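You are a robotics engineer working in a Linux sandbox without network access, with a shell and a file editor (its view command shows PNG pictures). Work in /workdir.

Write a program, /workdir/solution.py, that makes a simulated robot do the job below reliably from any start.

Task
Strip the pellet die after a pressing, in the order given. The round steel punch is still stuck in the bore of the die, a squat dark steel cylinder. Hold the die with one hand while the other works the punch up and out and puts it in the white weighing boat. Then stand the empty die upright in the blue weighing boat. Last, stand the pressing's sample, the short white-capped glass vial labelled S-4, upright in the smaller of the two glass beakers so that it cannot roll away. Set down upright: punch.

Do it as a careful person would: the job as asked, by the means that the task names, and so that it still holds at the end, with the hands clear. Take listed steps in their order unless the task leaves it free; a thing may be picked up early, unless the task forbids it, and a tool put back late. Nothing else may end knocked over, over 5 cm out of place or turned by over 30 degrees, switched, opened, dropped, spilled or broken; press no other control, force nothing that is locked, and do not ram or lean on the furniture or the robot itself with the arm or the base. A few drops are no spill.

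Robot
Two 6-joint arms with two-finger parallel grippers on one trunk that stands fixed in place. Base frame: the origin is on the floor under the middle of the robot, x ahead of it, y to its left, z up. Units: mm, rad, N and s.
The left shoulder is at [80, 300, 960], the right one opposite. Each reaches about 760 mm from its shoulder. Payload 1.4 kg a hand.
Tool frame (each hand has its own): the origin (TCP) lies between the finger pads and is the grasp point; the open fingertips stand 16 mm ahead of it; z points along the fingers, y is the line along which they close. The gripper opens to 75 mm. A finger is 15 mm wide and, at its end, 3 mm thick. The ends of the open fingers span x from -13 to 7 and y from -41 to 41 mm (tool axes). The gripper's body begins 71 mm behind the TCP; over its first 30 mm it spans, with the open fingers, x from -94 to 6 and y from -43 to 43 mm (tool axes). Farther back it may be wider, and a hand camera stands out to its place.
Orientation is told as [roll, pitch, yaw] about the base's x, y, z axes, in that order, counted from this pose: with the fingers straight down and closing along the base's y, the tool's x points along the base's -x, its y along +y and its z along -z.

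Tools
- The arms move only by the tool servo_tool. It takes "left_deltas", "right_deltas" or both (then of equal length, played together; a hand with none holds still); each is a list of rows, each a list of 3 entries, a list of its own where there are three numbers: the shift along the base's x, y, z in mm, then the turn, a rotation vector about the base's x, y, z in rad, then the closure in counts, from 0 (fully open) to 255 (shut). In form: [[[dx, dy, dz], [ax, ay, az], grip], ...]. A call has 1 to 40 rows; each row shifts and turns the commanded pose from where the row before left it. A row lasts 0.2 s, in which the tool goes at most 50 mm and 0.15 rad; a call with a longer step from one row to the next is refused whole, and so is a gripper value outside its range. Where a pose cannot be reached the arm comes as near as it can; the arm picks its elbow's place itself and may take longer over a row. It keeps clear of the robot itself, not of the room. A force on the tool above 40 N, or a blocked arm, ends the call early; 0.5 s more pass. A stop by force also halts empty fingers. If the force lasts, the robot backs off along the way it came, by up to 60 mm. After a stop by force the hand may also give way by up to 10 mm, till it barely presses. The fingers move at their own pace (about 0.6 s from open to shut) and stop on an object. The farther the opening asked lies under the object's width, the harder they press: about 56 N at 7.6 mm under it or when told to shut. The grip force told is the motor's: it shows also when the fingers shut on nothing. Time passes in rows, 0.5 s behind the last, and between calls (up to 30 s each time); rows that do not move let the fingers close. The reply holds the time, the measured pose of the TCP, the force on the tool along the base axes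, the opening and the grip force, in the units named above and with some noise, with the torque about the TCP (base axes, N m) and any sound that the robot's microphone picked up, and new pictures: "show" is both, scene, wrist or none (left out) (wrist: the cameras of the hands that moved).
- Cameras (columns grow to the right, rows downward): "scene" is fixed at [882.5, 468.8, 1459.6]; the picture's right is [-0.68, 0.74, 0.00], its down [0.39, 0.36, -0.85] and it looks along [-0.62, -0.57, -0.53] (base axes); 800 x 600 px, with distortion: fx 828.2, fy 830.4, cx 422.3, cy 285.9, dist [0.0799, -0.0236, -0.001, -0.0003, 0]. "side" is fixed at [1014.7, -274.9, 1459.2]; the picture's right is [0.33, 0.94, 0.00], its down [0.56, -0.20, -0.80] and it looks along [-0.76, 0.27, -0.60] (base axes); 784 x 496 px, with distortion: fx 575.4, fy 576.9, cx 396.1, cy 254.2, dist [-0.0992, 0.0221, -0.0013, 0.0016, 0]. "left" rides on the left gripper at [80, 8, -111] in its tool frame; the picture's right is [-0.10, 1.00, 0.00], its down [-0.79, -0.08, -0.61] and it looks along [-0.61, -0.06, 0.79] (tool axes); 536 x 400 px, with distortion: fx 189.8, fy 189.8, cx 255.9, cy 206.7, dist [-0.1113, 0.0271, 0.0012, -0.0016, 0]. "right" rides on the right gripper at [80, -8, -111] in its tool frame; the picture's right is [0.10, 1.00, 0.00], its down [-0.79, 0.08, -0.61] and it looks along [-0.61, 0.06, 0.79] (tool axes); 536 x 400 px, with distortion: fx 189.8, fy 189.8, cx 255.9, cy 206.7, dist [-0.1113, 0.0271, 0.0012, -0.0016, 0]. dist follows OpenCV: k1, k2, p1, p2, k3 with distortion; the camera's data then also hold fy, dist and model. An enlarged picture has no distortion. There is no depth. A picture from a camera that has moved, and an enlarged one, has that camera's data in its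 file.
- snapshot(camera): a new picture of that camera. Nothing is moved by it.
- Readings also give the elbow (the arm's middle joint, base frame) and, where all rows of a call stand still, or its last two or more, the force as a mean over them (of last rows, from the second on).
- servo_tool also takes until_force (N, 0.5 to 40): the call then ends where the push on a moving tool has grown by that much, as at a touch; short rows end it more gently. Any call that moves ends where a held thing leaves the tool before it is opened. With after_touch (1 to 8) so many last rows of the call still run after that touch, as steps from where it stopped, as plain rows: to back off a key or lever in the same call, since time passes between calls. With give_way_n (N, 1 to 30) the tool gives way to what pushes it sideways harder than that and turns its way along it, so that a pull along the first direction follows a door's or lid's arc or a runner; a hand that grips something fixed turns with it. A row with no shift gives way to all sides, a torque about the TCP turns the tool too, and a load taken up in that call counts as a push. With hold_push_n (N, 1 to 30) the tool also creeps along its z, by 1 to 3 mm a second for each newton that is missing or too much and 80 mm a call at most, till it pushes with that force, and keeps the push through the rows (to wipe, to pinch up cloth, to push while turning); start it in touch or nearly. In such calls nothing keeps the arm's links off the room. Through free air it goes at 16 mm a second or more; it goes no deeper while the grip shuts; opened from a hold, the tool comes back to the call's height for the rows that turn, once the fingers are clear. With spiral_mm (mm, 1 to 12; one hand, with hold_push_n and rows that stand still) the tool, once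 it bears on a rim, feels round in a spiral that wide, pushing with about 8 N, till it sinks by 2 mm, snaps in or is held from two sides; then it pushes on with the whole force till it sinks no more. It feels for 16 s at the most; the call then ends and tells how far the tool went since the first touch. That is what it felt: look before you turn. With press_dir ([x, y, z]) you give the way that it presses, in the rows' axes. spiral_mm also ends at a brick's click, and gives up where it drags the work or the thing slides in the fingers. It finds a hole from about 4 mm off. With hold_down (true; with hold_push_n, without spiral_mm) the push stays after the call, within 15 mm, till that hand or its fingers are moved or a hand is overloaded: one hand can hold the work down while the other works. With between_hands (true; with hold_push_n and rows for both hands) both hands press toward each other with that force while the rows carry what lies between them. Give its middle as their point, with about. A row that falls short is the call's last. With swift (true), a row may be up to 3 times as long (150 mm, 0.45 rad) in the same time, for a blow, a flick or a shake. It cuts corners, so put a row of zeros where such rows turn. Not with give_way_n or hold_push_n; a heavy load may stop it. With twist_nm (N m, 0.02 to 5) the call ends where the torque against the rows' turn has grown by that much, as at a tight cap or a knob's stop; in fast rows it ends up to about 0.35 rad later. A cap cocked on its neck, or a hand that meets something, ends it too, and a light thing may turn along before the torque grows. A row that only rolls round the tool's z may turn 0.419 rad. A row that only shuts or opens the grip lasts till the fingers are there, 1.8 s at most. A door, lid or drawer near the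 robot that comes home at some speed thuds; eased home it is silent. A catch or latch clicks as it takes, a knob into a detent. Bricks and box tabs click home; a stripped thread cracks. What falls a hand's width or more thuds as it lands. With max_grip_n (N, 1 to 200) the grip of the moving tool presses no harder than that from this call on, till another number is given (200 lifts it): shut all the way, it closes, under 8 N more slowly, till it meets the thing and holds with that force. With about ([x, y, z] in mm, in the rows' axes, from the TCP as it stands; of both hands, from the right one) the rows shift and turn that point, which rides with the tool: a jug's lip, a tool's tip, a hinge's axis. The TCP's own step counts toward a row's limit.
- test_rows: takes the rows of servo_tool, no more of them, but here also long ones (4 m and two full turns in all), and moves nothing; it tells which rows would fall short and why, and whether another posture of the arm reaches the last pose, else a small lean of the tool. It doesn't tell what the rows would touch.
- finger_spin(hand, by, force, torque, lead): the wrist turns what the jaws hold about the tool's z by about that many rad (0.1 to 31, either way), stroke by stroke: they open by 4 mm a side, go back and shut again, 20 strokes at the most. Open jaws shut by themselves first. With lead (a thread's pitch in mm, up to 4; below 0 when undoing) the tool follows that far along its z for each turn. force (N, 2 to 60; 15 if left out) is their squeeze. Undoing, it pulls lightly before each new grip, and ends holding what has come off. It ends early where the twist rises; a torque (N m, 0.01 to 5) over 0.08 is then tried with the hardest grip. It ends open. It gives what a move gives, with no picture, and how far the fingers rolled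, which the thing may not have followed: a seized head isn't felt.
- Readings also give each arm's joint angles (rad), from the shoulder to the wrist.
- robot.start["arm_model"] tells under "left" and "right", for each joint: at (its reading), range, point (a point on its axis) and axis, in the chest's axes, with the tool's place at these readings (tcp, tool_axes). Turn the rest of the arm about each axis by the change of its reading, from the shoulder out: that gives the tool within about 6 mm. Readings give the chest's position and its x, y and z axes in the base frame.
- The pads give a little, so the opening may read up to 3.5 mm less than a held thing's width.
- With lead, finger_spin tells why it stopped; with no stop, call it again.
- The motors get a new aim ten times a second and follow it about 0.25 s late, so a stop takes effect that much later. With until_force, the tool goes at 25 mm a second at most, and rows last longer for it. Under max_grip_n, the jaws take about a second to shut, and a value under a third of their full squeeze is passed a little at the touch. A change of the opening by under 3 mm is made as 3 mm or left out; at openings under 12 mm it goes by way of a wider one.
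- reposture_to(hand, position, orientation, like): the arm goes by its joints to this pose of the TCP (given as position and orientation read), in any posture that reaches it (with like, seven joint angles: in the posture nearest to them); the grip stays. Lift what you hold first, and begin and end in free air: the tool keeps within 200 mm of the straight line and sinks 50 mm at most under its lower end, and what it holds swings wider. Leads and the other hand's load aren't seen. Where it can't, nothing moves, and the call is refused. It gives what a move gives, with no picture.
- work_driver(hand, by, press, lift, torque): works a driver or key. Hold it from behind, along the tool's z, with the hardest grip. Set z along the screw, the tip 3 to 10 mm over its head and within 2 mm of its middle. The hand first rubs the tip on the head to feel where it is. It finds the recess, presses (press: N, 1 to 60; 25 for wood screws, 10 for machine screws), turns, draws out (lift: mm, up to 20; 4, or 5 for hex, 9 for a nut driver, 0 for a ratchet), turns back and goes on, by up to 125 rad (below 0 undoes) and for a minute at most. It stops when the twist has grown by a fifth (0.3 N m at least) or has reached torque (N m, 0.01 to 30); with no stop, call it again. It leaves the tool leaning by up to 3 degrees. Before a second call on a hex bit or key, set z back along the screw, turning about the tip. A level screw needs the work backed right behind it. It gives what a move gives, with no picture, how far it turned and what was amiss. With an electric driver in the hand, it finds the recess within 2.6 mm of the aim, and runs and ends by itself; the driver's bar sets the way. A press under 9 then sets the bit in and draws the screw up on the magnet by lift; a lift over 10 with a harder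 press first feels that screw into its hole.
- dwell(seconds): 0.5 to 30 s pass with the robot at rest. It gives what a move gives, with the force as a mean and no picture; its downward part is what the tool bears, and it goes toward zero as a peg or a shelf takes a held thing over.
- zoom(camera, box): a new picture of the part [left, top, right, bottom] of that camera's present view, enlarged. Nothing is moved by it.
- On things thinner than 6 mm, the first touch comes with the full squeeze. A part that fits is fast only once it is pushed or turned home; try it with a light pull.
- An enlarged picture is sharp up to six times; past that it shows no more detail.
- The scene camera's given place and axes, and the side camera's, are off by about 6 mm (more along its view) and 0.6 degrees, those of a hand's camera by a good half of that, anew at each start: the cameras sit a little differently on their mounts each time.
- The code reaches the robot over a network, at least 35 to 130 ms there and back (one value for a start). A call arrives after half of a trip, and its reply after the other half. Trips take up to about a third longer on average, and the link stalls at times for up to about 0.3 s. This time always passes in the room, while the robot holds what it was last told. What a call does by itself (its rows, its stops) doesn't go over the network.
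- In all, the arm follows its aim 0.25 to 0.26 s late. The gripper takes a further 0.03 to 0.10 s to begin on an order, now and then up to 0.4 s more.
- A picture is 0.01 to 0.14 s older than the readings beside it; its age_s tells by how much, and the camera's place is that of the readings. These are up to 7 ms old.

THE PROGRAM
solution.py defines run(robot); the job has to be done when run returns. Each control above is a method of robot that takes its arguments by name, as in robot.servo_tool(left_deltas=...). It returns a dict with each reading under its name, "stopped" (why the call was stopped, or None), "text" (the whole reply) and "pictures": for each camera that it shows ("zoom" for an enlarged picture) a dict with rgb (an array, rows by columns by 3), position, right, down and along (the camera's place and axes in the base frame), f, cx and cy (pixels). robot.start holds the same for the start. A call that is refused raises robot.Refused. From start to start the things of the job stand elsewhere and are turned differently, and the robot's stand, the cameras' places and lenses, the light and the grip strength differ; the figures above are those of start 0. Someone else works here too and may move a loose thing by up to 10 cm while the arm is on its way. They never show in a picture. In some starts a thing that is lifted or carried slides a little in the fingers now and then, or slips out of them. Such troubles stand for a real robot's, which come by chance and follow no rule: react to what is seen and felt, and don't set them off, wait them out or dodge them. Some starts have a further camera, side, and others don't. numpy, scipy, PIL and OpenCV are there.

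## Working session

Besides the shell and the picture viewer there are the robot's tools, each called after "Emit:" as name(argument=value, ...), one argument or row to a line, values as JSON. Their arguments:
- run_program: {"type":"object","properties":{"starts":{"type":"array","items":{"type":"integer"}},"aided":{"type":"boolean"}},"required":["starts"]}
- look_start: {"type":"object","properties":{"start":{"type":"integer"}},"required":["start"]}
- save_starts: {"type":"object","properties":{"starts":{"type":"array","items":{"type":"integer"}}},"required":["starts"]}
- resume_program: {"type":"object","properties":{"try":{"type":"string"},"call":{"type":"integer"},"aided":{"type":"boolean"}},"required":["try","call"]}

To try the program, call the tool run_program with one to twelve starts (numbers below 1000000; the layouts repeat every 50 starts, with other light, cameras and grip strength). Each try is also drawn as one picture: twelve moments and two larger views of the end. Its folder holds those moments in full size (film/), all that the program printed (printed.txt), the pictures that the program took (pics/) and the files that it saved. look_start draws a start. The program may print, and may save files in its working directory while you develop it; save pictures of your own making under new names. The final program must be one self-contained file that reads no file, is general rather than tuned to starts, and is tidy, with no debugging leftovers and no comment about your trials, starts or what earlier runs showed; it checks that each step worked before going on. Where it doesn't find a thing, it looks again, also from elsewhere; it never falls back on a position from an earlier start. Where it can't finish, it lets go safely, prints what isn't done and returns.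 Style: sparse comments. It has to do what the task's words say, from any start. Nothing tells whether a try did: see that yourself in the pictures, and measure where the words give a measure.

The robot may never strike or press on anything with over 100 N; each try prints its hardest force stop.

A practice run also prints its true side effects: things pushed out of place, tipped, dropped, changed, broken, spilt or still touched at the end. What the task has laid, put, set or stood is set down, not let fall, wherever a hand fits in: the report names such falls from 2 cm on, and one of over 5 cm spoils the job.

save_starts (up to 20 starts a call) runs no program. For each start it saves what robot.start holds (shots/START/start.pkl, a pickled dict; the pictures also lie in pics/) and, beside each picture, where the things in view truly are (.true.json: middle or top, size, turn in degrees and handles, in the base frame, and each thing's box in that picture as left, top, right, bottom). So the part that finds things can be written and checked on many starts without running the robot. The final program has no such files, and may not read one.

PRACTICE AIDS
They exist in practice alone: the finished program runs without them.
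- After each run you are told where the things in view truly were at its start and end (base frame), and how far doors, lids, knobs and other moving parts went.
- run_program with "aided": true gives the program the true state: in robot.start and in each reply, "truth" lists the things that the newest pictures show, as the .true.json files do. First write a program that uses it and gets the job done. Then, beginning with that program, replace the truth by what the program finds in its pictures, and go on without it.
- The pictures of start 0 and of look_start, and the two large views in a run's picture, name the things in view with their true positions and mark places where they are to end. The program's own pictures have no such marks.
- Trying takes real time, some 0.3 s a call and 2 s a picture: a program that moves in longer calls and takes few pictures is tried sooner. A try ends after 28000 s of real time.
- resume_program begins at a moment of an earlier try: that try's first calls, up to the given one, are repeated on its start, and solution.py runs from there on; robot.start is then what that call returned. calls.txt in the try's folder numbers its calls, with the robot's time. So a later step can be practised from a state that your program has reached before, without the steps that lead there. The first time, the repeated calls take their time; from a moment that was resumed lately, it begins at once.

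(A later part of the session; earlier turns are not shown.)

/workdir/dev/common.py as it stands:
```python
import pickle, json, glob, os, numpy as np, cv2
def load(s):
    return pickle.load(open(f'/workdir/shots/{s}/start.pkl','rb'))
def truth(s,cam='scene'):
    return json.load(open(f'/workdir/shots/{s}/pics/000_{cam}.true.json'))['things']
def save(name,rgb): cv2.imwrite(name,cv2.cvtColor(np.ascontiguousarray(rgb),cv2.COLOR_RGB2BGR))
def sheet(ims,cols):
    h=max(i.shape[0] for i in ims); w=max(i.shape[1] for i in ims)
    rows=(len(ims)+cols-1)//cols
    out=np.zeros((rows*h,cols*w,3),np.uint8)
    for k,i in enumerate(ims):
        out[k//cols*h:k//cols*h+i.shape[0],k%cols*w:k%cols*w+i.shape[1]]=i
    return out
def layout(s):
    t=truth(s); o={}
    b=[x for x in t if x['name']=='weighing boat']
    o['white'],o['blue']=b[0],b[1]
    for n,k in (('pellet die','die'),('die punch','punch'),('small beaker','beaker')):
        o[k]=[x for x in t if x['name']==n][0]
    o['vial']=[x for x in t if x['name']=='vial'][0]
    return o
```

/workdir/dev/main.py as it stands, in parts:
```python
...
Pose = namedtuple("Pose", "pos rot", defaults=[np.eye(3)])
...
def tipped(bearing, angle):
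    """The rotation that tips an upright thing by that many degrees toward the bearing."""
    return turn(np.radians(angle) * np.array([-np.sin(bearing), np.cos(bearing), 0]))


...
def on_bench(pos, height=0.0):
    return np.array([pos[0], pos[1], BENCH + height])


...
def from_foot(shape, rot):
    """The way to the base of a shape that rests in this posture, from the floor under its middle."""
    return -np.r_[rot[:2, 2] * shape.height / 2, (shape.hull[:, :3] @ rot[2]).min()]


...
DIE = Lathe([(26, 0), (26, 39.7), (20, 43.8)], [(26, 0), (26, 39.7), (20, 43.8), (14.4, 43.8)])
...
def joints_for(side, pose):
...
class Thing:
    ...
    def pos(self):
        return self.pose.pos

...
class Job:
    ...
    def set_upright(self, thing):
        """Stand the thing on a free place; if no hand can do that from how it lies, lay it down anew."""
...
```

```bash
cd /workdir/dev; cat > t12.py <<'E'
from main import *
from common import load,layout
import time,sys
class R: pass
s=int(sys.argv[1]); r=R(); r.start=load(s); lay=layout(s)
print({k:np.round(lay[k]['centre'][:2]).tolist() for k in ('die','white','blue','vial','beaker')})
for name in sys.argv[2].split(','):
  for xy in ((350,0),(420,100),(520,80),(480,-130),(600,200),(380,300)):
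    out=[]
    for ang,bear in [(88,b) for b in range(0,360,45)]+[(180,0)]:
        j=Job(r); t=time.time()
        for h in j.hands: h.read=h.aim=joints_for(h.side,h.home)
        for k in ('die','white','blue','vial','beaker'): getattr(j,k).pose=Pose(on_bench(lay[k]['centre'])); j.footings.append(getattr(j,k).pos[:2])
        th=getattr(j,name); j.die.shape=DIE
        rot=tipped(np.radians(bear),ang); th.pose=Pose(on_bench(xy)+from_foot(th.shape,rot),rot)
        got=[]
        j.pick=lambda thing,plan: got.append(plan)
        j.put_aside=lambda *a: None
        j.set_upright(th); p=got[0]
        out.append('%s%s%d:%.2f'%('L' if p.grip is th.laying else 'R',p.hand.name[0],p.lean,p.rating))
    print(name,xy,' '.join(out),'%.1fs'%(time.time()-t),flush=True)
E
python t12.py 1 punch,vial
```

```text
{'die': [500.0, 0.0], 'white': [579.0, 235.0], 'blue': [596.0, -118.0], 'vial': [460.0, -200.0], 'beaker': [573.0, -339.0]}
punch (350, 0) Ll110:0.79 Rl65:0.57 Rl-55:0.06 Rr65:0.57 Rr-55:0.79 Rl65:0.57 Ll120:0.79 Rr65:0.57 Lr130:0.79 1.3s
punch (420, 100) Ll110:0.79 Lr140:0.70 Rl60:0.79 Rl-40:0.38 Rl-40:0.21 Rl60:0.61 Ll130:0.79 Ll120:0.79 Ll130:0.79 1.2s
punch (520, 80) Ll140:0.70 Ll120:0.27 Rl65:0.55 Rl-40:0.74 Rl-45:0.33 Rl-45:-0.18 Ll130:0.35 Ll120:0.79 Ll140:0.40 0.7s
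punch (480, -130) Lr140:0.69 Lr100:0.75 Lr100:0.72 Rr50:0.79 Rr-40:0.53 Lr-70:0.79 Rr-55:0.27 Ll130:0.79 Lr130:0.79 0.8s
punch (600, 200) Ll120:-0.30 Ll130:-0.56 Rl65:-0.87 Rl-50:-0.30 Rl-50:-0.28 Rl50:-0.33 Ll120:-0.90 Ll110:-0.27 Ll140:0.31 0.7s
punch (380, 300) Ll120:0.79 Ll130:0.79 Rl65:0.57 Rl-55:0.52 Rl-40:0.05 Rl-40:0.74 Rl65:0.57 Ll110:0.79 Ll130:0.79 0.8s
vial (350, 0) Lr110:0.79 Rl60:0.30 Lr110:0.79 Rl-40:0.53 Rl-40:0.45 Rr-40:0.79 Rr-50:0.79 Rr60:0.30 Ll130:0.79 0.8s
vial (420, 100) Ll110:0.79 Lr140:0.54 Rl55:0.79 Rl-40:0.46 Rl-35:0.04 Rl55:0.68 Ll130:0.79 Ll110:0.79 Ll130:0.79 0.7s
vial (520, 80) Ll140:0.71 Ll110:0.30 Rl60:0.34 Rl-40:0.46 Rl-40:0.34 Ll-70:0.30 Ll-100:0.51 Ll120:0.79 Ll140:0.61 0.7s
vial (480, -130) Lr110:0.79 Lr110:0.79 Lr-120:0.78 Rr50:0.79 Rr-40:0.79 Rr-40:0.79 Rr50:0.79 Lr-120:0.79 Lr-120:0.79 0.8s
vial (600, 200) Ll120:-0.34 Ll130:-0.60 Ll90:-0.54 Rl-40:0.46 Rl-50:-0.36 Rl50:-0.41 Ll120:-0.98 Ll110:-0.31 Ll140:0.49 0.7s
vial (380, 300) Ll120:0.79 Ll120:0.79 Rl60:0.33 Rl-40:0.33 Rl-45:0.02 Rl-40:0.37 Rl60:0.33 Ll120:0.79 Ll130:0.79 0.7s
```

Emit:
run_program(
  starts=[1,3,17,107],
  aided=true,
)

```text
start 1: the program ran to its end; ended at 246 s after 204 calls; force stops 0; side effects: vial in3 tipped; beaker small broken; vial in3 was dropped, not set down; picture: runs/016_start1/film.png
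truly, at the start (base frame, mm): pellet die middle [500.0, 0.0, 880.0], turned -90.0 degrees; die punch middle [500.0, 0.0, 893.0], turned -90.0 degrees; weighing boat middle [579.0, 235.0, 870.0], turned 61.0 degrees; weighing boat middle [596.0, -118.0, 870.0], turned 10.0 degrees; vial middle [460.0, -200.0, 890.0], turned -90.0 degrees; small beaker middle [573.0, -339.0, 898.0], turned 14.0 degrees; vial cap middle [460.0, -200.0, 917.0], turned -90.0 degrees; stirring rod middle [680.0, -350.0, 863.0], turned -88.0 degrees; teaspoon middle [690.0, 230.0, 867.0], turned -86.0 degrees; tall vial middle [700.0, 450.0, 908.0], turned -90.0 degrees; vial cap middle [700.0, 450.0, 953.0], turned -90.0 degrees; pellet press power button middle [780.0, -405.0, 955.0], slid to -0.0 (shut 0.0, open 2.0); balance tare button middle [802.0, 200.0, 917.0], slid to -0.0 (shut 0.0, open 2.0); pellet press release button middle [807.0, -405.0, 976.0], slid to -0.0 (shut 0.0, open 2.0); top bench unit drawer middle [650.0, -600.0, 688.0], slid to 0.0 (shut 0.0, open 475.0); tall vial middle [700.0, 627.0, 911.0], turned -80.0 degrees
truly, at the end (base frame, mm): pellet die middle [596.0, -118.0, 887.0], turned -100.0 degrees; die punch middle [577.0, 236.0, 889.0], turned -15.0 degrees; weighing boat middle [580.0, 235.0, 870.0], turned 61.0 degrees; weighing boat middle [596.0, -118.0, 870.0], turned 10.0 degrees; vial cap middle [700.0, 450.0, 953.0], turned -90.0 degrees; stirring rod middle [680.0, -350.0, 863.0], turned -88.0 degrees; tall vial middle [700.0, 450.0, 908.0], turned -90.0 degrees; teaspoon middle [690.0, 230.0, 867.0], turned -86.0 degrees
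truly, parts that move: pellet press power button slides from 0 (shut) to 2 (open) mm: -0 at the start, -0 to -0 on the way, -0 at the end; balance tare button slides from 0 (shut) to 2 (open) mm: -0 at the start, -0 to -0 on the way, -0 at the end; pellet press release button slides from 0 (shut) to 2 (open) mm: -0 at the start, -0 to -0 on the way, -0 at the end; top bench unit drawer slides from 0 (shut) to 475 (open) mm: 0 at the start, 0 to 0 on the way, 0 at the end; balance right door slides from 0 (shut) to 150 (open) mm: 0 at the start, 0 to 0 on the way, 0 at the end; pellet press guard door turns from 0 (shut) to 115 (open) degrees: 0 at the start, 0 to 0 on the way, 0 at the end; pellet press start button slides from 0 (shut) to 2 (open) mm: -0 at the start, -0 to -0 on the way, -0 at the end; mixer cup slides from 0 (shut) to 3 (open) mm: -0 at the start, -0 to -0 on the way, -0 at the end
Stopped because the vial isn't to be seen. Not done: the last check.

start 3: the program ran to its end; ended at 308 s after 293 calls; force stops 0; side effects: none; picture: runs/016_start3/film.png
truly, at the start (base frame, mm): pellet die middle [400.0, -50.0, 880.0], turned -90.0 degrees; die punch middle [400.0, -50.0, 893.0], turned -90.0 degrees; weighing boat middle [473.0, 207.0, 870.0], turned -176.0 degrees; weighing boat middle [481.0, -59.0, 870.0], turned 168.0 degrees; vial middle [360.0, -250.0, 890.0], turned -90.0 degrees; small beaker middle [473.0, -164.0, 898.0], turned 105.0 degrees; vial cap middle [360.0, -250.0, 917.0], turned -90.0 degrees; stirring rod middle [580.0, -400.0, 863.0], turned -88.0 degrees; tall vial middle [600.0, 400.0, 908.0], turned -90.0 degrees; vial cap middle [600.0, 400.0, 953.0], turned -90.0 degrees; teaspoon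 middle [590.0, 180.0, 867.0], turned -86.0 degrees; pellet press power button middle [680.0, -455.0, 955.0], slid to -0.0 (shut 0.0, open 2.0); balance tare button middle [702.0, 150.0, 917.0], slid to -0.0 (shut 0.0, open 2.0); tall vial middle [600.0, 577.0, 911.0], turned -80.0 degrees; vial cap middle [600.0, 577.0, 956.0], turned -80.0 degrees; vial middle [600.0, 608.0, 893.0], turned -88.0 degrees
truly, at the end (base frame, mm): pellet die middle [480.0, -62.0, 887.0], turned 125.0 degrees; die punch middle [473.0, 207.0, 889.0], turned 10.0 degrees; weighing boat middle [475.0, 207.0, 870.0], turned -176.0 degrees; weighing boat middle [480.0, -62.0, 870.0], turned 168.0 degrees; vial middle [472.0, -162.0, 893.0], turned -85.0 degrees; small beaker middle [473.0, -164.0, 898.0], turned 105.0 degrees; vial cap middle [472.0, -162.0, 920.0], turned -85.0 degrees; vial cap middle [600.0, 400.0, 953.0], turned -90.0 degrees; tall vial middle [600.0, 400.0, 908.0], turned -90.0 degrees; stirring rod middle [580.0, -400.0, 863.0], turned -88.0 degrees; teaspoon middle [590.0, 180.0, 867.0], turned -86.0 degrees; vial cap middle [600.0, 577.0, 956.0], turned -80.0 degrees; tall vial middle [600.0, 577.0, 911.0], turned -80.0 degrees; vial cap middle [600.0, 608.0, 920.0], turned -88.0 degrees; vial middle [600.0, 608.0, 893.0], turned -88.0 degrees; pellet press guard door middle [761.0, -379.0, 1100.0], turned to 0.0 degrees (shut 0.0, open 115.0)
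truly, parts that move: pellet press power button slides from 0 (shut) to 2 (open) mm: -0 at the start, -0 to -0 on the way, -0 at the end; balance tare button slides from 0 (shut) to 2 (open) mm: -0 at the start, -0 to -0 on the way, -0 at the end; balance right door slides from 0 (shut) to 150 (open) mm: 0 at the start, 0 to 0 on the way, 0 at the end; pellet press guard door turns from 0 (shut) to 115 (open) degrees: 0 at the start, 0 to 0 on the way, 0 at the end; pellet press release button slides from 0 (shut) to 2 (open) mm: -0 at the start, -0 to -0 on the way, -0 at the end; pellet press start button slides from 0 (shut) to 2 (open) mm: -0 at the start, -0 to -0 on the way, -0 at the end
Setback: the die isn't where it was.
Setback: the die isn't where it was.
Setback: the die left the fingers.
Done: the punch, the die and the vial stand in their places.

start 17: the program ran to its end; ended at 448 s after 385 calls; force stops 0; side effects: none; picture: runs/016_start17/film.png
truly, at the start (base frame, mm): pellet die middle [450.0, 0.0, 880.0], turned -90.0 degrees; die punch middle [450.0, 0.0, 893.0], turned -90.0 degrees; weighing boat middle [501.0, 237.0, 870.0], turned 34.0 degrees; weighing boat middle [586.0, 84.0, 870.0], turned -55.0 degrees; vial middle [410.0, -200.0, 890.0], turned -90.0 degrees; small beaker middle [454.0, -128.0, 898.0], turned 162.0 degrees; vial cap middle [410.0, -200.0, 917.0], turned -90.0 degrees; stirring rod middle [630.0, -350.0, 863.0], turned -88.0 degrees; teaspoon middle [640.0, 230.0, 867.0], turned -86.0 degrees; tall vial middle [650.0, 450.0, 908.0], turned -90.0 degrees; vial cap middle [650.0, 450.0, 953.0], turned -90.0 degrees; pellet press power button middle [730.0, -405.0, 955.0], slid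 to -0.0 (shut 0.0, open 2.0); balance tare button middle [752.0, 200.0, 917.0], slid to -0.0 (shut 0.0, open 2.0); pellet press release button middle [757.0, -405.0, 976.0], slid to -0.0 (shut 0.0, open 2.0); tall vial middle [650.0, 627.0, 911.0], turned -80.0 degrees; vortex mixer middle [717.0, -570.0, 897.0], turned -90.0 degrees
truly, at the end (base frame, mm): pellet die middle [427.0, 17.0, 880.0], turned -90.0 degrees; die punch middle [427.0, 17.0, 893.0], turned -89.0 degrees; weighing boat middle [501.0, 237.0, 870.0], turned 34.0 degrees; weighing boat middle [586.0, 84.0, 870.0], turned -55.0 degrees; vial middle [410.0, -200.0, 890.0], turned -90.0 degrees; small beaker middle [454.0, -128.0, 898.0], turned 162.0 degrees; vial cap middle [410.0, -200.0, 917.0], turned -90.0 degrees; stirring rod middle [630.0, -350.0, 863.0], turned -88.0 degrees; vial cap middle [650.0, 450.0, 953.0], turned -90.0 degrees; tall vial middle [650.0, 450.0, 908.0], turned -90.0 degrees; teaspoon middle [640.0, 230.0, 867.0], turned -86.0 degrees; vial cap middle [650.0, 627.0, 956.0], turned -80.0 degrees
truly, parts that move: pellet press power button slides from 0 (shut) to 2 (open) mm: -0 at the start, -0 to -0 on the way, -0 at the end; balance tare button slides from 0 (shut) to 2 (open) mm: -0 at the start, -0 to -0 on the way, -0 at the end; pellet press release button slides from 0 (shut) to 2 (open) mm: -0 at the start, -0 to -0 on the way, -0 at the end
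Setback: the punch left the fingers.
Setback: the punch isn't where it was.
Setback: the punch isn't where it was.
Setback: the punch isn't where it was.
Setback: the punch isn't where it was.
Setback: the punch isn't where it was.
Setback: the punch isn't where it was.
Setback: the punch isn't where it was.
Setback: the punch isn't where it was.
Setback: the punch isn't where it was.
Setback: the punch isn't where it was.
Setback: the punch isn't where it was.
Setback: the punch isn't where it was.
Setback: the punch isn't where it was.
Setback: the punch isn't where it was.
Setback: the punch isn't where it was.
Setback: the punch isn't where it was.
Setback: the punch isn't where it was.
Setback: the punch isn't where it was.
Stopped because too many setbacks. Not done: punch into the white boat, die into the blue boat, vial into the small beaker.

start 107: the program ran to its end; ended at 289 s after 267 calls; force stops 0; side effects: none; picture: runs/016_start107/film.png
truly, at the start (base frame, mm): pellet die middle [500.0, 50.0, 880.0], turned -90.0 degrees; die punch middle [500.0, 50.0, 893.0], turned -90.0 degrees; weighing boat middle [548.0, 224.0, 870.0], turned -41.0 degrees; weighing boat middle [637.0, 90.0, 870.0], turned -33.0 degrees; vial middle [460.0, -150.0, 890.0], turned -90.0 degrees; small beaker middle [562.0, -231.0, 898.0], turned 27.0 degrees; vial cap middle [460.0, -150.0, 917.0], turned -90.0 degrees; stirring rod middle [680.0, -300.0, 863.0], turned -88.0 degrees; teaspoon middle [690.0, 280.0, 867.0], turned -86.0 degrees; tall vial middle [700.0, 500.0, 908.0], turned -90.0 degrees; vial cap middle [700.0, 500.0, 953.0], turned -90.0 degrees; pellet press power button middle [780.0, -355.0, 955.0], slid to -0.0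 (shut 0.0, open 2.0); top bench unit drawer middle [650.0, -550.0, 688.0], slid to 0.0 (shut 0.0, open 475.0); balance tare button middle [802.0, 250.0, 917.0], slid to -0.0 (shut 0.0, open 2.0); pellet press release button middle [807.0, -355.0, 976.0], slid to -0.0 (shut 0.0, open 2.0); vortex mixer middle [767.0, -520.0, 897.0], turned -90.0 degrees
truly, at the end (base frame, mm): pellet die middle [559.0, 56.0, 880.0], turned -93.0 degrees; die punch middle [549.0, 225.0, 889.0], turned 126.0 degrees; weighing boat middle [550.0, 224.0, 870.0], turned -41.0 degrees; weighing boat middle [637.0, 90.0, 870.0], turned -33.0 degrees; vial middle [460.0, -150.0, 890.0], turned -90.0 degrees; small beaker middle [562.0, -231.0, 898.0], turned 27.0 degrees; vial cap middle [460.0, -150.0, 917.0], turned -90.0 degrees; stirring rod middle [680.0, -300.0, 863.0], turned -88.0 degrees; teaspoon middle [690.0, 280.0, 867.0], turned -86.0 degrees; vial cap middle [700.0, 500.0, 953.0], turned -90.0 degrees; tall vial middle [700.0, 500.0, 908.0], turned -90.0 degrees
truly, parts that move: pellet press power button slides from 0 (shut) to 2 (open) mm: -0 at the start, -0 to -0 on the way, -0 at the end; top bench unit drawer slides from 0 (shut) to 475 (open) mm: 0 at the start, 0 to 0 on the way, 0 at the end; balance tare button slides from 0 (shut) to 2 (open) mm: -0 at the start, -0 to -0 on the way, -0 at the end; pellet press release button slides from 0 (shut) to 2 (open) mm: -0 at the start, -0 to -0 on the way, -0 at the end; balance right door slides from 0 (shut) to 150 (open) mm: 0 at the start, 0 to 0 on the way, 0 at the end; pellet press guard door turns from 0 (shut) to 115 (open) degrees: 0 at the start, 0 to 0 on the way, 0 at the end; pellet press start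 button slides from 0 (shut) to 2 (open) mm: -0 at the start, -0 to -0 on the way, -0 at the end; pellet press ram slides from 0 (shut) to 10 (open) mm: -0 at the start, -0 to -0 on the way, -0 at the end
Setback: the punch left the fingers.
Setback: the die left the fingers.
Setback: there is no free place for the die.
Setback: there is no free place for the die.
Setback: there is no free place for the die.
Setback: there is no free place for the die.
Setback: there is no free place for the die.
Setback: there is no free place for the die.
Setback: there is no free place for the die.
Setback: there is no free place for the die.
Setback: there is no free place for the die.
Setback: there is no free place for the die.
Setback: there is no free place for the die.
Setback: there is no free place for the die.
Setback: there is no free place for the die.
Setback: there is no free place for the die.
Setback: there is no free place for the die.
Setback: there is no free place for the die.
Stopped because too many setbacks. Not done: die into the blue boat, vial into the small beaker.
```

```bash
cd /workdir; ./lg 016_start1; tail -42 runs/016_start1/log.txt | cut -c1-220
```

```text
== 016_start1
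 0.0 #0 cwd /workdir/runs/016_start1
 4.5 #15 take_stock blue boat [ 596.1 -123.9 860. ] | white boat [574.7 225.8 860. ] | small beaker [ 570.6 -340.3 859. ] | die [494.9 -2.9 860. ] | vial [ 455.1 -202. 859. ]
 4.5 #15 > approach right die 95 59 [0, 1]
 18.0 #19 > approach left die -85 63 [0, 1, 2, 3]
 28.0 #27 arrived [-0.3 0.6 -0.9] shift [-1.3 -3.7 -0. ] err [-0.2 0.4 0.3 0.1 1.8 1.1]
 29.0 #28 > approach right die 95 59 [2, 3]
 33.5 #33 arrived [-0.4 0.3 0.4] shift [-5.1 -1.3 -0. ] err [ 0.1 0.1 0.1 -0.1 -1. -1. ]
 47.4 #44 > put left white boat
 51.0 #47 check_hold left hold [40.8 0.4 32. ] swing -62.7 side -0.3 w 33.3
 54.2 #50 check_hold left hold [40.5 0.4 32. ] swing -62.7 side -0.4 w 33.3
 72.1 #66 take_stock blue boat [ 591.4 -119.6 860. ] | white boat [573.1 230.1 860. ] | small beaker [ 569.4 -340. 859. ] | die [493.1 -1.8 860. ] | vial [ 453.6 -201.3 859. ] | punch [569. 234.6 863. ]
 72.1 #66 plan_transfer die g31 [ 591.4 -119.6 867. ] blue boat = (0.79 g31 right 30.00 35) 
 72.1 #66 > approach right die 30 35 [0, 1, 2, 3]
 81.7 #73 arrived [ 1.1 -0. 0.5] shift [-7.2 2.1 0. ] err [ 0.2 0.1 0.1 0.1 -1.2 -1.5]
 88.2 #80 check_hold right hold [25. 0. 36.5] swing -35.2 side 0.0 w 51.5
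 88.2 #80 > put right blue boat
 90.1 #83 check_hold right hold [24.7 -0.1 36.8] swing -35.1 side -0.0 w 51.5
 93.0 #86 check_hold right hold [24.8 -0.1 36.7] swing -35.1 side 0.1 w 51.5
103.5 #97 take_stock blue boat [ 590.7 -119.1 860. ] | white boat [572.6 231.1 860. ] | small beaker [ 569.1 -340. 859. ] | die [ 590.1 -118.3 867. ] | vial [ 453.4 -201.1 859. ] | punch [568.7 235.1 863. ]
103.5 #97 plan_transfer vial g55.5 [ 569.1 -340. 864. ] small beaker = (0.79 g55.5 right 10.00 32) 
103.5 #97 > approach right vial 10 32 [0, 1, 2, 3]
111.9 #104 arrived [-0. -1.2 -0.3] shift [0.2 2. 0. ] err [ 0.1 0.1 0. 1.2 -0.8 -1.4]
115.2 #107 check_hold right hold [28.5 0.5 60.5] swing -31.9 side -0.5 w 23.7
115.2 #107 > put right small beaker
117.1 #110 check_hold right hold [28.5 0.7 60.4] swing -31.8 side -1.0 w 23.7
122.6 #115 check_hold right hold [28.5 0.8 60.4] swing -31.8 side -1.1 w 23.7
135.6 #144 locate small beaker = False 
135.6 #148 study[66] scene vial [ 518.4 -343.1 863.4] axis [0.34, -0.02, 0.94] 0.20 | true [ 352. -330. 1025.] tilt 7
135.6 #149 study[67] side vial [ 586. -400.4 867.9] axis [0.15, 0.63, 0.76] 0.26 | true [ 336. -338. 123.] tilt 37
135.6 #151 study[68] scene vial [ 400.5 -379.5 875.2] axis [-0.0, 1.0, 0.01] 0.31 | true [ 235. -431. 14.] tilt 94
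135.6 #152 study[69] scene vial [ 441.5 -365.9 864.5] axis [0.34, 0.01, 0.94] 0.27 | true [ 235. -431. 14.] tilt 94
135.6 #153 study[70] scene vial [ 660.9 -272.2 872.4] axis [0.06, -0.99, 0.08] 0.31 | true [ 235. -431. 14.] tilt 94
135.6 #154 study[71] scene vial [ 535. -419. 863.5] axis [0.35, -0.0, 0.94] 0.27 | true [ 235. -431. 14.] tilt 94
135.6 #155 study[72] scene vial [ 536.2 -344.3 923.5] axis [0.02, -0.01, -1.0] 0.18 | true [ 235. -431. 14.] tilt 94
135.6 #157 study[73] side vial [ 699.9 -428. 871.3] axis [0.01, 0.84, 0.55] 0.25 
135.6 #158 study[74] side vial [ 691.9 -276.4 870.6] axis [0.02, 0.83, 0.55] 0.24 
135.6 #159 study[75] side vial [ 699.5 -420.4 870.7] axis [0.01, 0.84, 0.55] 0.25 
135.6 #160 study[76] side vial [ 692.2 -328.4 873.1] axis [0.04, 0.95, 0.3] 0.21 
135.6 #161 study[77] side vial [ 695.8 -385.8 871.4] axis [0.03, 0.83, 0.56] 0.25 
135.6 #163 study[78] scene vial [ 439. -364.2 863.8] axis [0.36, -0.02, 0.93] 0.30 
135.6 #164 study[79] scene vial [ 561.1 -128.3 893.1] axis [0.95, 0.19, -0.25] 0.34 
135.6 #165 study[80] scene vial [ 574.8 -139.3 869.7] axis [0.84, -0.04, 0.55] 0.34 
135.6 #166 study[81] scene vial [ 825.6 -220.9 871. ] axis [-0.99, -0.16, 0.01] 0.35 
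135.6 #168 study[82] side vial [ 779.3 -363.3 870.8] axis [-0.04, 0.95, 0.32] 0.30 
135.6 #169 study[83] side vial [ 868. -402.3 872.4] axis [-0.01, 1.0, 0.03] 0.33 
135.6 #170 study[84] side vial [ 776. -402.8 873.3] axis [0.01, 0.96, 0.29] 0.28 
135.6 #171 study[85] side vial [ 616.7 -134.6 864.1] axis [0.13, 0.32, 0.94] 0.35 
135.6 #172 study[86] side vial [ 652.2 -117.9 862.5] axis [0.08, 0.35, 0.93] 0.25 
135.6 #172 > from_above left 170
179.6 #175 study[87] left vial [ 557.5 -118.4 873.2] axis [0.38, -0.92, 0.05] 0.29 | true [ 235. -431. 14.] tilt 94
179.6 #176 study[88] left vial [ 335.6 -196.6 873. ] axis [-1.0, -0.08, 0.01] 0.41 | true [ 235. -431. 14.] tilt 94
179.6 #177 study[89] left vial [345.5 -61.7 883.4] axis [0.04, -0.98, -0.21] 0.42 | true [ 235. -431. 14.] tilt 94
179.6 #178 study[90] left vial [685.2 -70.4 871.1] axis [-0.79, 0.54, 0.3] 0.27 | true [ 235. -431. 14.] tilt 94
179.6 #179 study[91] left vial [ 741.6 -442.8 871.3] axis [-0.5, 0.67, 0.55] 0.29 | true [ 235. -431. 14.] tilt 94
192.3 #180 > from_above right 170
194.8 #183 study[92] right vial [359.6 -21.6 868.1] axis [-0.15, -0.82, 0.56] 0.31 | true [ 235. -431. 14.] tilt 94
194.8 #184 study[93] right vial [ 672.6 -317.8 869.6] axis [-0.81, 0.14, 0.57] 0.28 | true [ 235. -431. 14.] tilt 94
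194.8 #185 study[94] right vial [ 755.4 -270.3 876.2] axis [0.02, 1.0, -0.01] 0.36 | true [ 235. -431. 14.] tilt 94
194.8 #186 study[95] right vial [ 659.5 -268. 870.1] axis [0.57, 0.02, 0.82] 0.31 | true [ 235. -431. 14.] tilt 94
194.8 #187 study[96] right vial [ 681.6 -132.5 866.8] axis [-0.85, 0.1, 0.53] 0.31 | true [ 235. -431. 14.] tilt 94
210.7 #188 > from_above left 170
213.7 #191 study[97] left vial [683.3 -73.2 870.8] axis [-0.78, 0.31, 0.54] 0.32 
213.7 #192 study[98] left vial [ 821.5 -422.4 873.1] axis [0.06, 1.0, 0.01] 0.32 
213.7 #193 study[99] left vial [ 655.4 -271.3 870.1] axis [0.67, 0.02, 0.74] 0.29 
213.7 #194 study[100] left vial [ 760.9 -309.9 872.2] axis [-0.39, 0.88, 0.27] 0.37 
213.7 #195 study[101] left vial [ 820.5 -470.2 873.3] axis [0.06, 1.0, 0.01] 0.28 
225.5 #196 > from_above right 170
228.4 #199 study[102] right vial [ 582.3 -153. 872.8] axis [-0.18, 0.98, 0.05] 0.34 
228.4 #200 study[103] right vial [ 821. -287.1 872.3] axis [0.07, 1.0, -0.03] 0.33 
228.4 #201 study[104] right vial [ 661. -331.2 866. ] axis [0.65, 0.02, 0.76] 0.27 
228.4 #202 study[105] right vial [ 677.3 -401.7 872.7] axis [-0.41, 0.86, 0.32] 0.30 
228.4 #203 study[106] right vial [ 678.5 -323.3 869.4] axis [-0.69, 0.46, 0.57] 0.37 
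246.2 #204 locate vial = False 
246.2 #204 > give_up
246.2 #204 end; real 738 {'servo_tool': 304, 'zoom': 305, 'snapshot': 28}
135.6 #163   study[78] scene vial [ 439.  -364.2  863.8] axis [0.36, -0.02, 0.93] 0.30 
135.6 #164   study[79] scene vial [ 561.1 -128.3  893.1] axis [0.95, 0.19, -0.25] 0.34 
135.6 #165   study[80] scene vial [ 574.8 -139.3  869.7] axis [0.84, -0.04, 0.55] 0.34 
135.6 #166   study[81] scene vial [ 825.6 -220.9  871. ] axis [-0.99, -0.16, 0.01] 0.35 
135.6 #168   study[82] side vial [ 779.3 -363.3  870.8] axis [-0.04, 0.95, 0.32] 0.30 
135.6 #169   study[83] side vial [ 868.  -402.3  872.4] axis [-0.01, 1.0, 0.03] 0.33 
135.6 #170   study[84] side vial [ 776.  -402.8  873.3] axis [0.01, 0.96, 0.29] 0.28 
135.6 #171   study[85] side vial [ 616.7 -134.6  864.1] axis [0.13, 0.32, 0.94] 0.35 
135.6 #172   study[86] side vial [ 652.2 -117.9  862.5] axis [0.08, 0.35, 0.93] 0.25 
135.6 #172 > from_above left 170
179.6 #175   study[87] left vial [ 557.5 -118.4  873.2] axis [0.38, -0.92, 0.05] 0.29 | true [ 235. -431.   14.] tilt 94
179.6 #176   study[88] left vial [ 335.6 -196.6  873. ] axis [-1.0, -0.08, 0.01] 0.41 | true [ 235. -431.   14.] tilt 94
179.6 #177   study[89] left vial [345.5 -61.7 883.4] axis [0.04, -0.98, -0.21] 0.42 | true [ 235. -431.   14.] tilt 94
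179.6 #178   study[90] left vial [685.2 -70.4 871.1] axis [-0.79, 0.54, 0.3] 0.27 | true [ 235. -431.   14.] tilt 94
179.6 #179   study[91] left vial [ 741.6 -442.8  871.3] axis [-0.5, 0.67, 0.55] 0.29 | true [ 235. -431.   14.] tilt 94
179.6 #179 > park left
192.3 #180 > from_above right 170
194.8 #183   study[92] right vial [359.6 -21.6 868.1] axis [-0.15, -0.82, 0.56] 0.31 | true [ 235. -431.   14.] tilt 94
194.8 #184   study[93] right vial [ 672.6 -317.8  869.6] axis [-0.81, 0.14, 0.57] 0.28 | true [ 235. -431.   14.] tilt 94
194.8 #185   study[94] right vial [ 755.4 -270.3  876.2] axis [0.02, 1.0, -0.01] 0.36 | true [ 235. -431.   14.] tilt 94
194.8 #186   study[95] right vial [ 659.5 -268.   870.1] axis [0.57, 0.02, 0.82] 0.31 | true [ 235. -431.   14.] tilt 94
194.8 #187   study[96] right vial [ 681.6 -132.5  866.8] axis [-0.85, 0.1, 0.53] 0.31 | true [ 235. -431.   14.] tilt 94
194.8 #187 > park right
210.7 #188 > from_above left 170
213.7 #191   study[97] left vial [683.3 -73.2 870.8] axis [-0.78, 0.31, 0.54] 0.32 
213.7 #192   study[98] left vial [ 821.5 -422.4  873.1] axis [0.06, 1.0, 0.01] 0.32 
213.7 #193   study[99] left vial [ 655.4 -271.3  870.1] axis [0.67, 0.02, 0.74] 0.29 
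213.7 #194   study[100] left vial [ 760.9 -309.9  872.2] axis [-0.39, 0.88, 0.27] 0.37 
213.7 #195   study[101] left vial [ 820.5 -470.2  873.3] axis [0.06, 1.0, 0.01] 0.28 
213.7 #195 > park left
225.5 #196 > from_above right 170
228.4 #199   study[102] right vial [ 582.3 -153.   872.8] axis [-0.18, 0.98, 0.05] 0.34 
228.4 #200   study[103] right vial [ 821.  -287.1  872.3] axis [0.07, 1.0, -0.03] 0.33 
228.4 #201   study[104] right vial [ 661.  -331.2  866. ] axis [0.65, 0.02, 0.76] 0.27 
228.4 #202   study[105] right vial [ 677.3 -401.7  872.7] axis [-0.41, 0.86, 0.32] 0.30 
228.4 #203   study[106] right vial [ 678.5 -323.3  869.4] axis [-0.69, 0.46, 0.57] 0.37 
228.4 #203 > park right
246.2 #204 locate vial = False 
246.2 #204 > give_up
246.2 #204 > park right
246.2 #204 > park left
246.2 #204 end; real 738 {'servo_tool': 304, 'zoom': 305, 'snapshot': 28}
```

View /workdir/runs/016_start1/film.png

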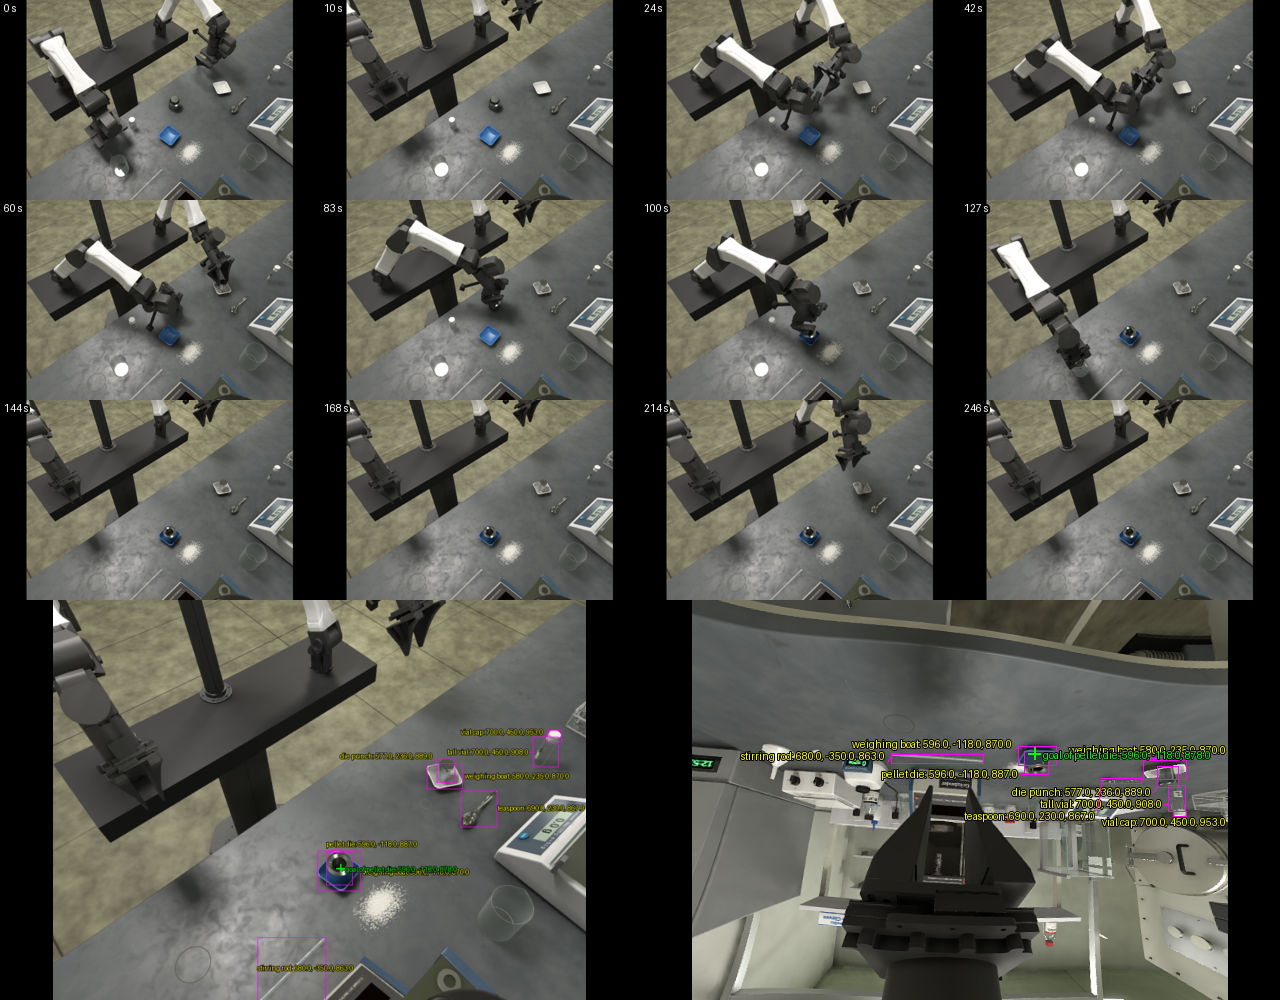

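```bash
cd /workdir; grep -n '' runs/016_start1/log.txt | awk -F'#' '{split($2,a," "); if (a[1]>=107 && a[1]<=128) print}' | cut -c1-200; sed -n 108,126p runs/016_start1/calls.txt | cut -c1-260; ls runs/016_start1/film; grep -E 'grip right' runs/016_start3/log.txt | tail -3;  grep -E 'grip right' runs/014*/log.txt | tail -30
```

```text
125:115.2 #107   held[40] right LABELLED_VIAL 0.50 [28.8  0.5 56.9] d [ 0.2  0.5 -3.3] tilt 150.6 | true [ 460. -200.  906.] tilt 1
126:115.2 #107 check_hold right = None hold [28.5  0.5 60.5] swing -31.9 side -0.5 w 23.7
127:115.2 #107 > put right small beaker
128:117.1 #109   look[41] right BEAKER 0.58 [ 565.1 -340.1  857.7] d [-4.1 -0.1 -1.3] tilt 1.0 | true [ 573. -339.  898.] tilt 0
129:117.1 #110   held[42] right LABELLED_VIAL 0.55 [28.5  0.7 60.4] d [-0.   0.2 -0.1] tilt 148.3 | true [ 521. -279.  908.] tilt 1
130:117.1 #110 check_hold right = None hold [28.5  0.7 60.4] swing -31.8 side -1.0 w 23.7
131:122.6 #114   look[43] right BEAKER 0.70 [ 569.8 -340.1  860.4] d [ 0.7 -0.1  1.4] tilt 0.7 | true [ 573. -339.  898.] tilt 0
132:122.6 #115   held[44] right LABELLED_VIAL 0.50 [28.5  0.8 60.3] d [-0.   0.1 -0.1] tilt 148.4 | true [ 579. -339.  910.] tilt 1
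133:122.6 #115 check_hold right = None hold [28.5  0.8 60.4] swing -31.8 side -1.1 w 23.7
134:122.6 #115 > set_down right [ 568.6 -339.5  933.2] 3.50
135:129.0 #121    at right [ 565.3 -341.1  928.9] tilt 31.2 load -0.6
136:129.0 #121 > let_go right 3.50
137:131.2 #122    at right [ 565.2 -340.1  928.9] tilt 31.2 load -0.6
138:131.2 #122 grip right 27.20 = None width 24.6
139:132.8 #123 > park left
140:132.8 #123 > park right
141:135.6 #125   look[45] scene BOAT 0.73 [ 591.3 -119.6  862.4] d [ 0.6 -0.6  2.4] tilt 0.3 | true [ 596. -118.  870.] tilt 0
142:135.6 #125 locate blue boat = True 
143:135.6 #126   look[46] scene BOAT 0.76 [571.6 233.3 857.3] d [-1.1  2.2 -2.7] tilt 0.4 | true [580. 235. 870.] tilt 0
144:135.6 #126 locate white boat = True 
145:135.6 #127   look[47] scene BEAKER 0.10 [ 575.5 -361.7  856.4] d [  6.3 -21.7  -2.6] tilt 0.2 | true [ 349. -329. 1030.] tilt 8
146:135.6 #128   look[48] side BEAKER 0.29 [ 567.2 -356.7  872.2] d [ -1.9 -16.7  13.2] tilt 0.6 | true [ 349. -329. 1030.] tilt 8
108 117.1 s servo_tool
109 117.2 s zoom
110 117.5 s zoom
111 120.3 s servo_tool
112 121.8 s servo_tool
113 122.6 s servo_tool
114 122.7 s zoom
115 123.0 s zoom
116 124.2 s servo_tool
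117 125.0 s servo_tool
118 125.7 s servo_tool
119 126.5 s servo_tool
120 127.4 s servo_tool
121 129.0 s servo_tool
122 131.2 s servo_tool
123 132.8 s servo_tool
124 135.6 s servo_tool
125 135.6 s zoom
126 135.9 s zoom
00_0s.png
01_10s.png
02_24s.png
03_42s.png
04_60s.png
05_83s.png
06_100s.png
07_127s.png
08_144s.png
09_168s.png
10_214s.png
11_246s.png
270.9 #252 grip right 64.50 = None width 64.4
289.3 #272 grip right 0 20 = None width 23.4
302.2 #285 grip right 26.90 = None width 26.6
runs/014_start0/log.txt: 22.7 #24 grip right 0 200 = None width 51.5
runs/014_start0/log.txt: 35.9 #37 grip right 64.50 = None width 64.4
runs/014_start0/log.txt: 73.6 #74 grip right 0 200 = None width 51.5
runs/014_start0/log.txt:101.8 #99 grip right 73.50 = None width 73.4
runs/014_start0/log.txt:139.0 #140 grip right 0 200 = None width 51.5
runs/014_start0/log.txt:154.8 #156 grip right 64.50 = None width 64.4
runs/014_start0/log.txt:175.5 #178 grip right 0 20 = None width 23.8
runs/014_start0/log.txt:189.9 #194 grip right 26.90 = None width 25.2
runs/014_start17/log.txt: 26.5 #28 grip right 0 200 = None width 51.6
runs/014_start17/log.txt: 42.6 #45 grip right 64.60 = None width 64.6
runs/014_start17/log.txt: 75.0 #74 grip right 0 200 = None width 51.6
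runs/014_start17/log.txt:102.2 #98 grip right 73.60 = None width 73.7
runs/014_start17/log.txt:154.8 #152 grip right 0 20 = None width 23.5
runs/014_start17/log.txt:172.7 #173 grip right 27.00 = None width 26.6
runs/014_start38/log.txt: 77.0 #80 grip right 0 200 = None width 51.6
runs/014_start38/log.txt:104.7 #105 grip right 73.60 = None width 73.7
runs/014_start38/log.txt:160.4 #159 grip right 0 20 = None width 23.8
runs/014_start38/log.txt:178.8 #178 grip right 27.30 = None width 25.2
runs/014_start5/log.txt: 53.9 #62 grip right 0 200 = None width 51.3
runs/014_start5/log.txt: 85.7 #90 grip right 73.30 = None width 73.4
runs/014_start5/log.txt:153.5 #158 grip right 0 20 = None width 23.8
runs/014_start5/log.txt:170.6 #176 grip right 27.00 = None width 26.5
```

```bash
cd /workdir; sed -n 112,126p runs/016_start1/log.txt | cut -c1-200; for d in 014_start0 014_start17 014_start38 014_start5 016_start3; do echo $d; awk '/> approach .* vial/{f=1} f' runs/$d/log.txt | grep -E 'approach|arrived| at |grip|check_hold|set_down|BEAKER' | head -16| cut -c1-170; done
```

```text
103.5 #97   look[36] scene PUNCH 0.77 [568.8 234.6 863.5] d [-0.2  0.1  0.5] tilt 0.3 | true [577. 236. 889.] tilt 0
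103.5 #97 locate punch = True 
103.5 #97 take_stock = None blue boat [ 590.7 -119.1  860. ] | white boat [572.6 231.1 860. ] | small beaker [ 569.1 -340.   859. ] | die [ 590.1 -118.3  867. ] | vial [ 453.4 -201.1  859. ] | punch [
103.5 #97 > advance vial small beaker
103.5 #97 plan_transfer vial g55.5 [ 569.1 -340.   864. ] small beaker = (0.79 g55.5 right 10.00 32) 
103.5 #97 > pick vial (0.79 g55.5 right 10.00 32)
103.5 #97 > approach right vial 10 32 [0, 1, 2, 3]
108.0 #99   look[37] right VIAL 0.67 [ 452.4 -200.7  861.3] d [-1.   0.4  2.3] tilt 0.8 | true [ 460. -200.  890.] tilt 0
109.3 #101   look[38] right VIAL 0.66 [ 453.6 -200.6  857.9] d [ 0.2  0.4 -1.1] tilt 0.2 | true [ 460. -200.  890.] tilt 0
110.7 #103   look[39] right VIAL 0.63 [ 454.4 -201.4  858.8] d [ 1.  -0.3 -0.2] tilt 0.3 | true [ 460. -200.  890.] tilt 0
111.9 #104   arrived [-0.  -1.2 -0.3] shift [0.2 2.  0. ] err [ 0.1  0.1  0.   1.2 -0.8 -1.4]
114.1 #105    at right [ 446.2 -203.4  925.3] tilt 31.9 load 0.0
114.1 #105 grip right 0 20 = None width 23.7
115.2 #107   held[40] right LABELLED_VIAL 0.50 [28.8  0.5 56.9] d [ 0.2  0.5 -3.3] tilt 150.6 | true [ 460. -200.  906.] tilt 1
115.2 #107 check_hold right = None hold [28.5  0.5 60.5] swing -31.9 side -0.5 w 23.7
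014_start0
160.1 #167 > approach right vial 10 20 [0, 1, 2, 3]
173.0 #177   arrived [ 0.7 -0.6  0.6] shift [ -8.2 -12.2   0. ] err [-0.  -0.1  0.7 -0.2 -1.1 -0.1]
175.5 #178    at right [ 393.2 -266.4  927.2] tilt 19.9 load 0.0
175.5 #178 grip right 0 20 = None width 23.8
176.7 #180 check_hold right = None hold [19.4 -0.2 65.4] swing -19.8 side -0.0 w 23.4
179.3 #182   look[77] right BEAKER 0.72 [ 475.8 -212.1  859.2] d [-2.3 -2.9  0.2] tilt 1.9 | true [ 490. -196.  898.] tilt 0
179.3 #183 check_hold right = None hold [19.5 -0.2 65.2] swing -19.8 side -0.0 w 23.4
181.3 #185   look[79] right BEAKER 0.71 [ 478.8 -210.5  858.8] d [ 0.7 -1.3 -0.2] tilt 0.6 | true [ 490. -196.  898.] tilt 0
181.3 #186 check_hold right = None hold [19.6 -0.2 65.1] swing -19.8 side 0.0 w 23.4
184.2 #189   look[81] right BEAKER 0.69 [ 477.2 -210.   859.3] d [-0.9 -0.8  0.3] tilt 0.3 | true [ 490. -196.  898.] tilt 0
184.2 #190 check_hold right = None hold [19.5 -0.2 65.4] swing -19.9 side 0.0 w 23.4
184.2 #190 > set_down right [ 474.8 -209.9  932.4] 3.50
188.2 #193    at right [ 473.9 -210.6  930.6] tilt 19.8 load -0.6
189.9 #194    at right [ 473.7 -210.2  930.5] tilt 19.8 load -0.6
189.9 #194 grip right 26.90 = None width 25.2
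193.9 #199   look[85] scene BEAKER 0.63 [ 485.1 -198.1  868.7] d [ 7.1 11.1  9.7] tilt 0.3 | true [ 490. -197.  898.] tilt 0
014_start17
143.9 #144 > approach right vial 20 20 [0, 1, 2, 3]
152.8 #151   arrived [ 0.2 -0.3 -0.4] shift [ 1.6 10.3  0. ] err [ 0.1  0.3  0.4  0.5 -2.3 -2.4]
154.8 #152    at right [ 404.2 -201.5  926.8] tilt 19.8 load 0.0
154.8 #152 grip right 0 20 = None width 23.5
156.0 #154 check_hold right = None hold [18.9  0.6 65. ] swing -19.6 side -0.5 w 23.5
158.4 #156   look[57] right BEAKER 0.69 [ 450.9 -126.8  859.6] d [-7.2  9.7  0.6] tilt 0.5 | true [ 454. -128.  898.] tilt 0
158.4 #157 check_hold right = None hold [18.8  0.7 65.1] swing -19.5 side -0.6 w 23.5
160.5 #159   look[59] right BEAKER 0.69 [ 457.7 -136.3  858.4] d [-0.4  0.2 -0.6] tilt 0.9 | true [ 454. -128.  898.] tilt 0
160.5 #160 check_hold right = None hold [18.8  0.8 65.1] swing -19.4 side -0.9 w 23.5
164.3 #164   look[61] right BEAKER 0.69 [ 457.2 -136.3  859.6] d [-1.   0.2  0.6] tilt 0.3 | true [ 454. -128.  898.] tilt 0
164.3 #165 check_hold right = None hold [18.8  1.  65. ] swing -19.3 side -1.1 w 23.5
164.3 #165 > set_down right [ 454.8 -137.3  932.3] 3.50
171.3 #172    at right [ 454.1 -137.9  930.7] tilt 19.1 load -0.6
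172.7 #173    at right [ 454.5 -138.   930.8] tilt 19.3 load -0.6
172.7 #173 grip right 27.00 = None width 26.6
177.1 #178   look[65] scene BEAKER 0.70 [ 462.8 -128.1  868.6] d [4.7 8.4 9.6] tilt 0.6 | true [ 454. -128.  898.] tilt 0
014_start38
148.7 #151 > approach right vial 20 32 [0, 1, 2, 3]
158.0 #158   arrived [ 0.1 -1.  -0. ] shift [7.2 1.1 0. ] err [-0.2  0.1 -0.   0.3 -1.4 -0.1]
160.4 #159    at right [ 458.9 -161.1  924.4] tilt 31.6 load 0.0
160.4 #159 grip right 0 20 = None width 23.8
161.6 #161 check_hold right = None hold [27.4  0.3 60.2] swing -31.7 side -0.4 w 23.8
164.2 #163   look[62] right BEAKER 0.74 [523.7 -73.5 859.9] d [ 4.1 -8.9  0.9] tilt 1.2 | true [518. -65. 898.] tilt 0
164.2 #164 check_hold right = None hold [27.4  0.4 60.3] swing -31.7 side -0.7 w 23.8
167.2 #166   look[64] right BEAKER 0.75 [521.6 -67.9 859.1] d [ 2.  -3.3  0.1] tilt 0.9 | true [518. -65. 898.] tilt 0
167.2 #167 check_hold right = None hold [27.4  0.5 60.3] swing -31.8 side -0.9 w 23.8
171.5 #171   look[66] right BEAKER 0.75 [518.5 -63.7 859.3] d [-1.1  1.   0.3] tilt 0.3 | true [518. -65. 898.] tilt 0
171.5 #172 check_hold right = None hold [27.4  0.5 60.1] swing -31.7 side -0.9 w 23.8
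171.5 #172 > set_down right [518.8 -64.4 933.2] 3.50
177.6 #177    at right [517.2 -65.6 930.4] tilt 31.4 load -0.6
178.8 #178    at right [516.8 -65.1 929.8] tilt 31.3 load -0.6
178.8 #178 grip right 27.30 = None width 25.2
184.0 #183   look[70] scene BEAKER 0.53 [527.6 -75.7 863.3] d [  8.1 -11.1   4.3] tilt 0.3 | true [518. -66. 898.] tilt 0
014_start5
138.6 #147 > approach right vial 20 30 [0, 1, 2, 3]
151.1 #157   arrived [ 0.4  0.1 -1.1] shift [ 11.3 -10.7   0. ] err [-0.9  0.4  0.   1.1  3.9 -0.9]
153.5 #158    at right [ 457.8 -160.5  925.5] tilt 29.9 load 0.0
153.5 #158 grip right 0 20 = None width 23.8
154.8 #160 check_hold right = None hold [27.3  0.1 61.7] swing -29.8 side -0.1 w 23.8
157.6 #162   look[60] right BEAKER 0.80 [ 559.  -250.9  858.6] d [ 1.  -5.2 -0.4] tilt 1.4 | true [ 558. -243.  898.] tilt 0
157.6 #163 check_hold right = None hold [27.2  0.1 62.1] swing -29.9 side -0.2 w 23.8
161.8 #167   look[62] right BEAKER 0.76 [ 558. -243.  859.] d [-0.   2.7 -0. ] tilt 0.7 | true [ 558. -243.  898.] tilt 0
161.8 #168 check_hold right = None hold [27.1  0.1 62.1] swing -29.8 side -0.2 w 23.5
164.9 #171   look[64] right BEAKER 0.78 [ 558.2 -245.8  859.2] d [ 0.2 -0.2  0.2] tilt 0.1 | true [ 558. -243.  898.] tilt 0
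164.9 #172 check_hold right = None hold [27.1  0.1 62.2] swing -29.9 side -0.2 w 23.5
164.9 #172 > set_down right [ 557.  -245.6  933.1] 3.50
169.2 #175    at right [ 553.9 -245.1  928.5] tilt 29.0 load -0.6
170.6 #176    at right [ 553.8 -245.2  928.4] tilt 28.9 load -0.6
170.6 #176 grip right 27.00 = None width 26.5
175.2 #181   look[68] scene BEAKER 0.60 [ 562.2 -254.2  869.3] d [ 4.2 -8.5 10.3] tilt 0.5 | true [ 557. -242.  898.] tilt 0
016_start3
275.9 #260 > approach right vial 10 20 [0, 1, 2, 3]
287.0 #271   arrived [ 0.5  0.7 -0.3] shift [10.4 -4.7  0. ] err [-0.5  0.1  1.   1.4  1.3 -1. ]
289.3 #272    at right [ 354.7 -254.7  928.9] tilt 20.0 load 0.0
289.3 #272 grip right 0 20 = None width 23.4
290.5 #274 check_hold right = None hold [20.7 -0.3 66.8] swing -19.9 side 0.1 w 23.4
292.2 #276   look[107] right BEAKER 0.50 [ 471.6 -167.4  857.2] d [-0.1 -0.5 -1.8] tilt 0.3 | true [ 473. -164.  898.] tilt 0
292.2 #277 check_hold right = None hold [20.8 -0.5 66.7] swing -19.9 side 0.2 w 23.4
297.9 #281   look[109] right BEAKER 0.65 [ 471.7 -167.6  861.2] d [-0.  -0.8  2.2] tilt 1.2 | true [ 473. -164.  898.] tilt 0
297.9 #282 check_hold right = None hold [20.7 -0.4 67. ] swing -20.0 side 0.2 w 23.4
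297.9 #282 > set_down right [ 468.4 -167.5  933.1] 3.50
300.9 #284    at right [ 467.6 -167.9  932.7] tilt 20.0 load -0.6
302.2 #285    at right [ 467.4 -167.6  932.6] tilt 20.0 load -0.6
302.2 #285 grip right 26.90 = None width 26.6
306.4 #290   look[113] scene BEAKER 0.74 [ 477.  -160.4  867. ] d [5.3 6.5 8. ] tilt 0.2 | true [ 473. -164.  898.] tilt 0
```

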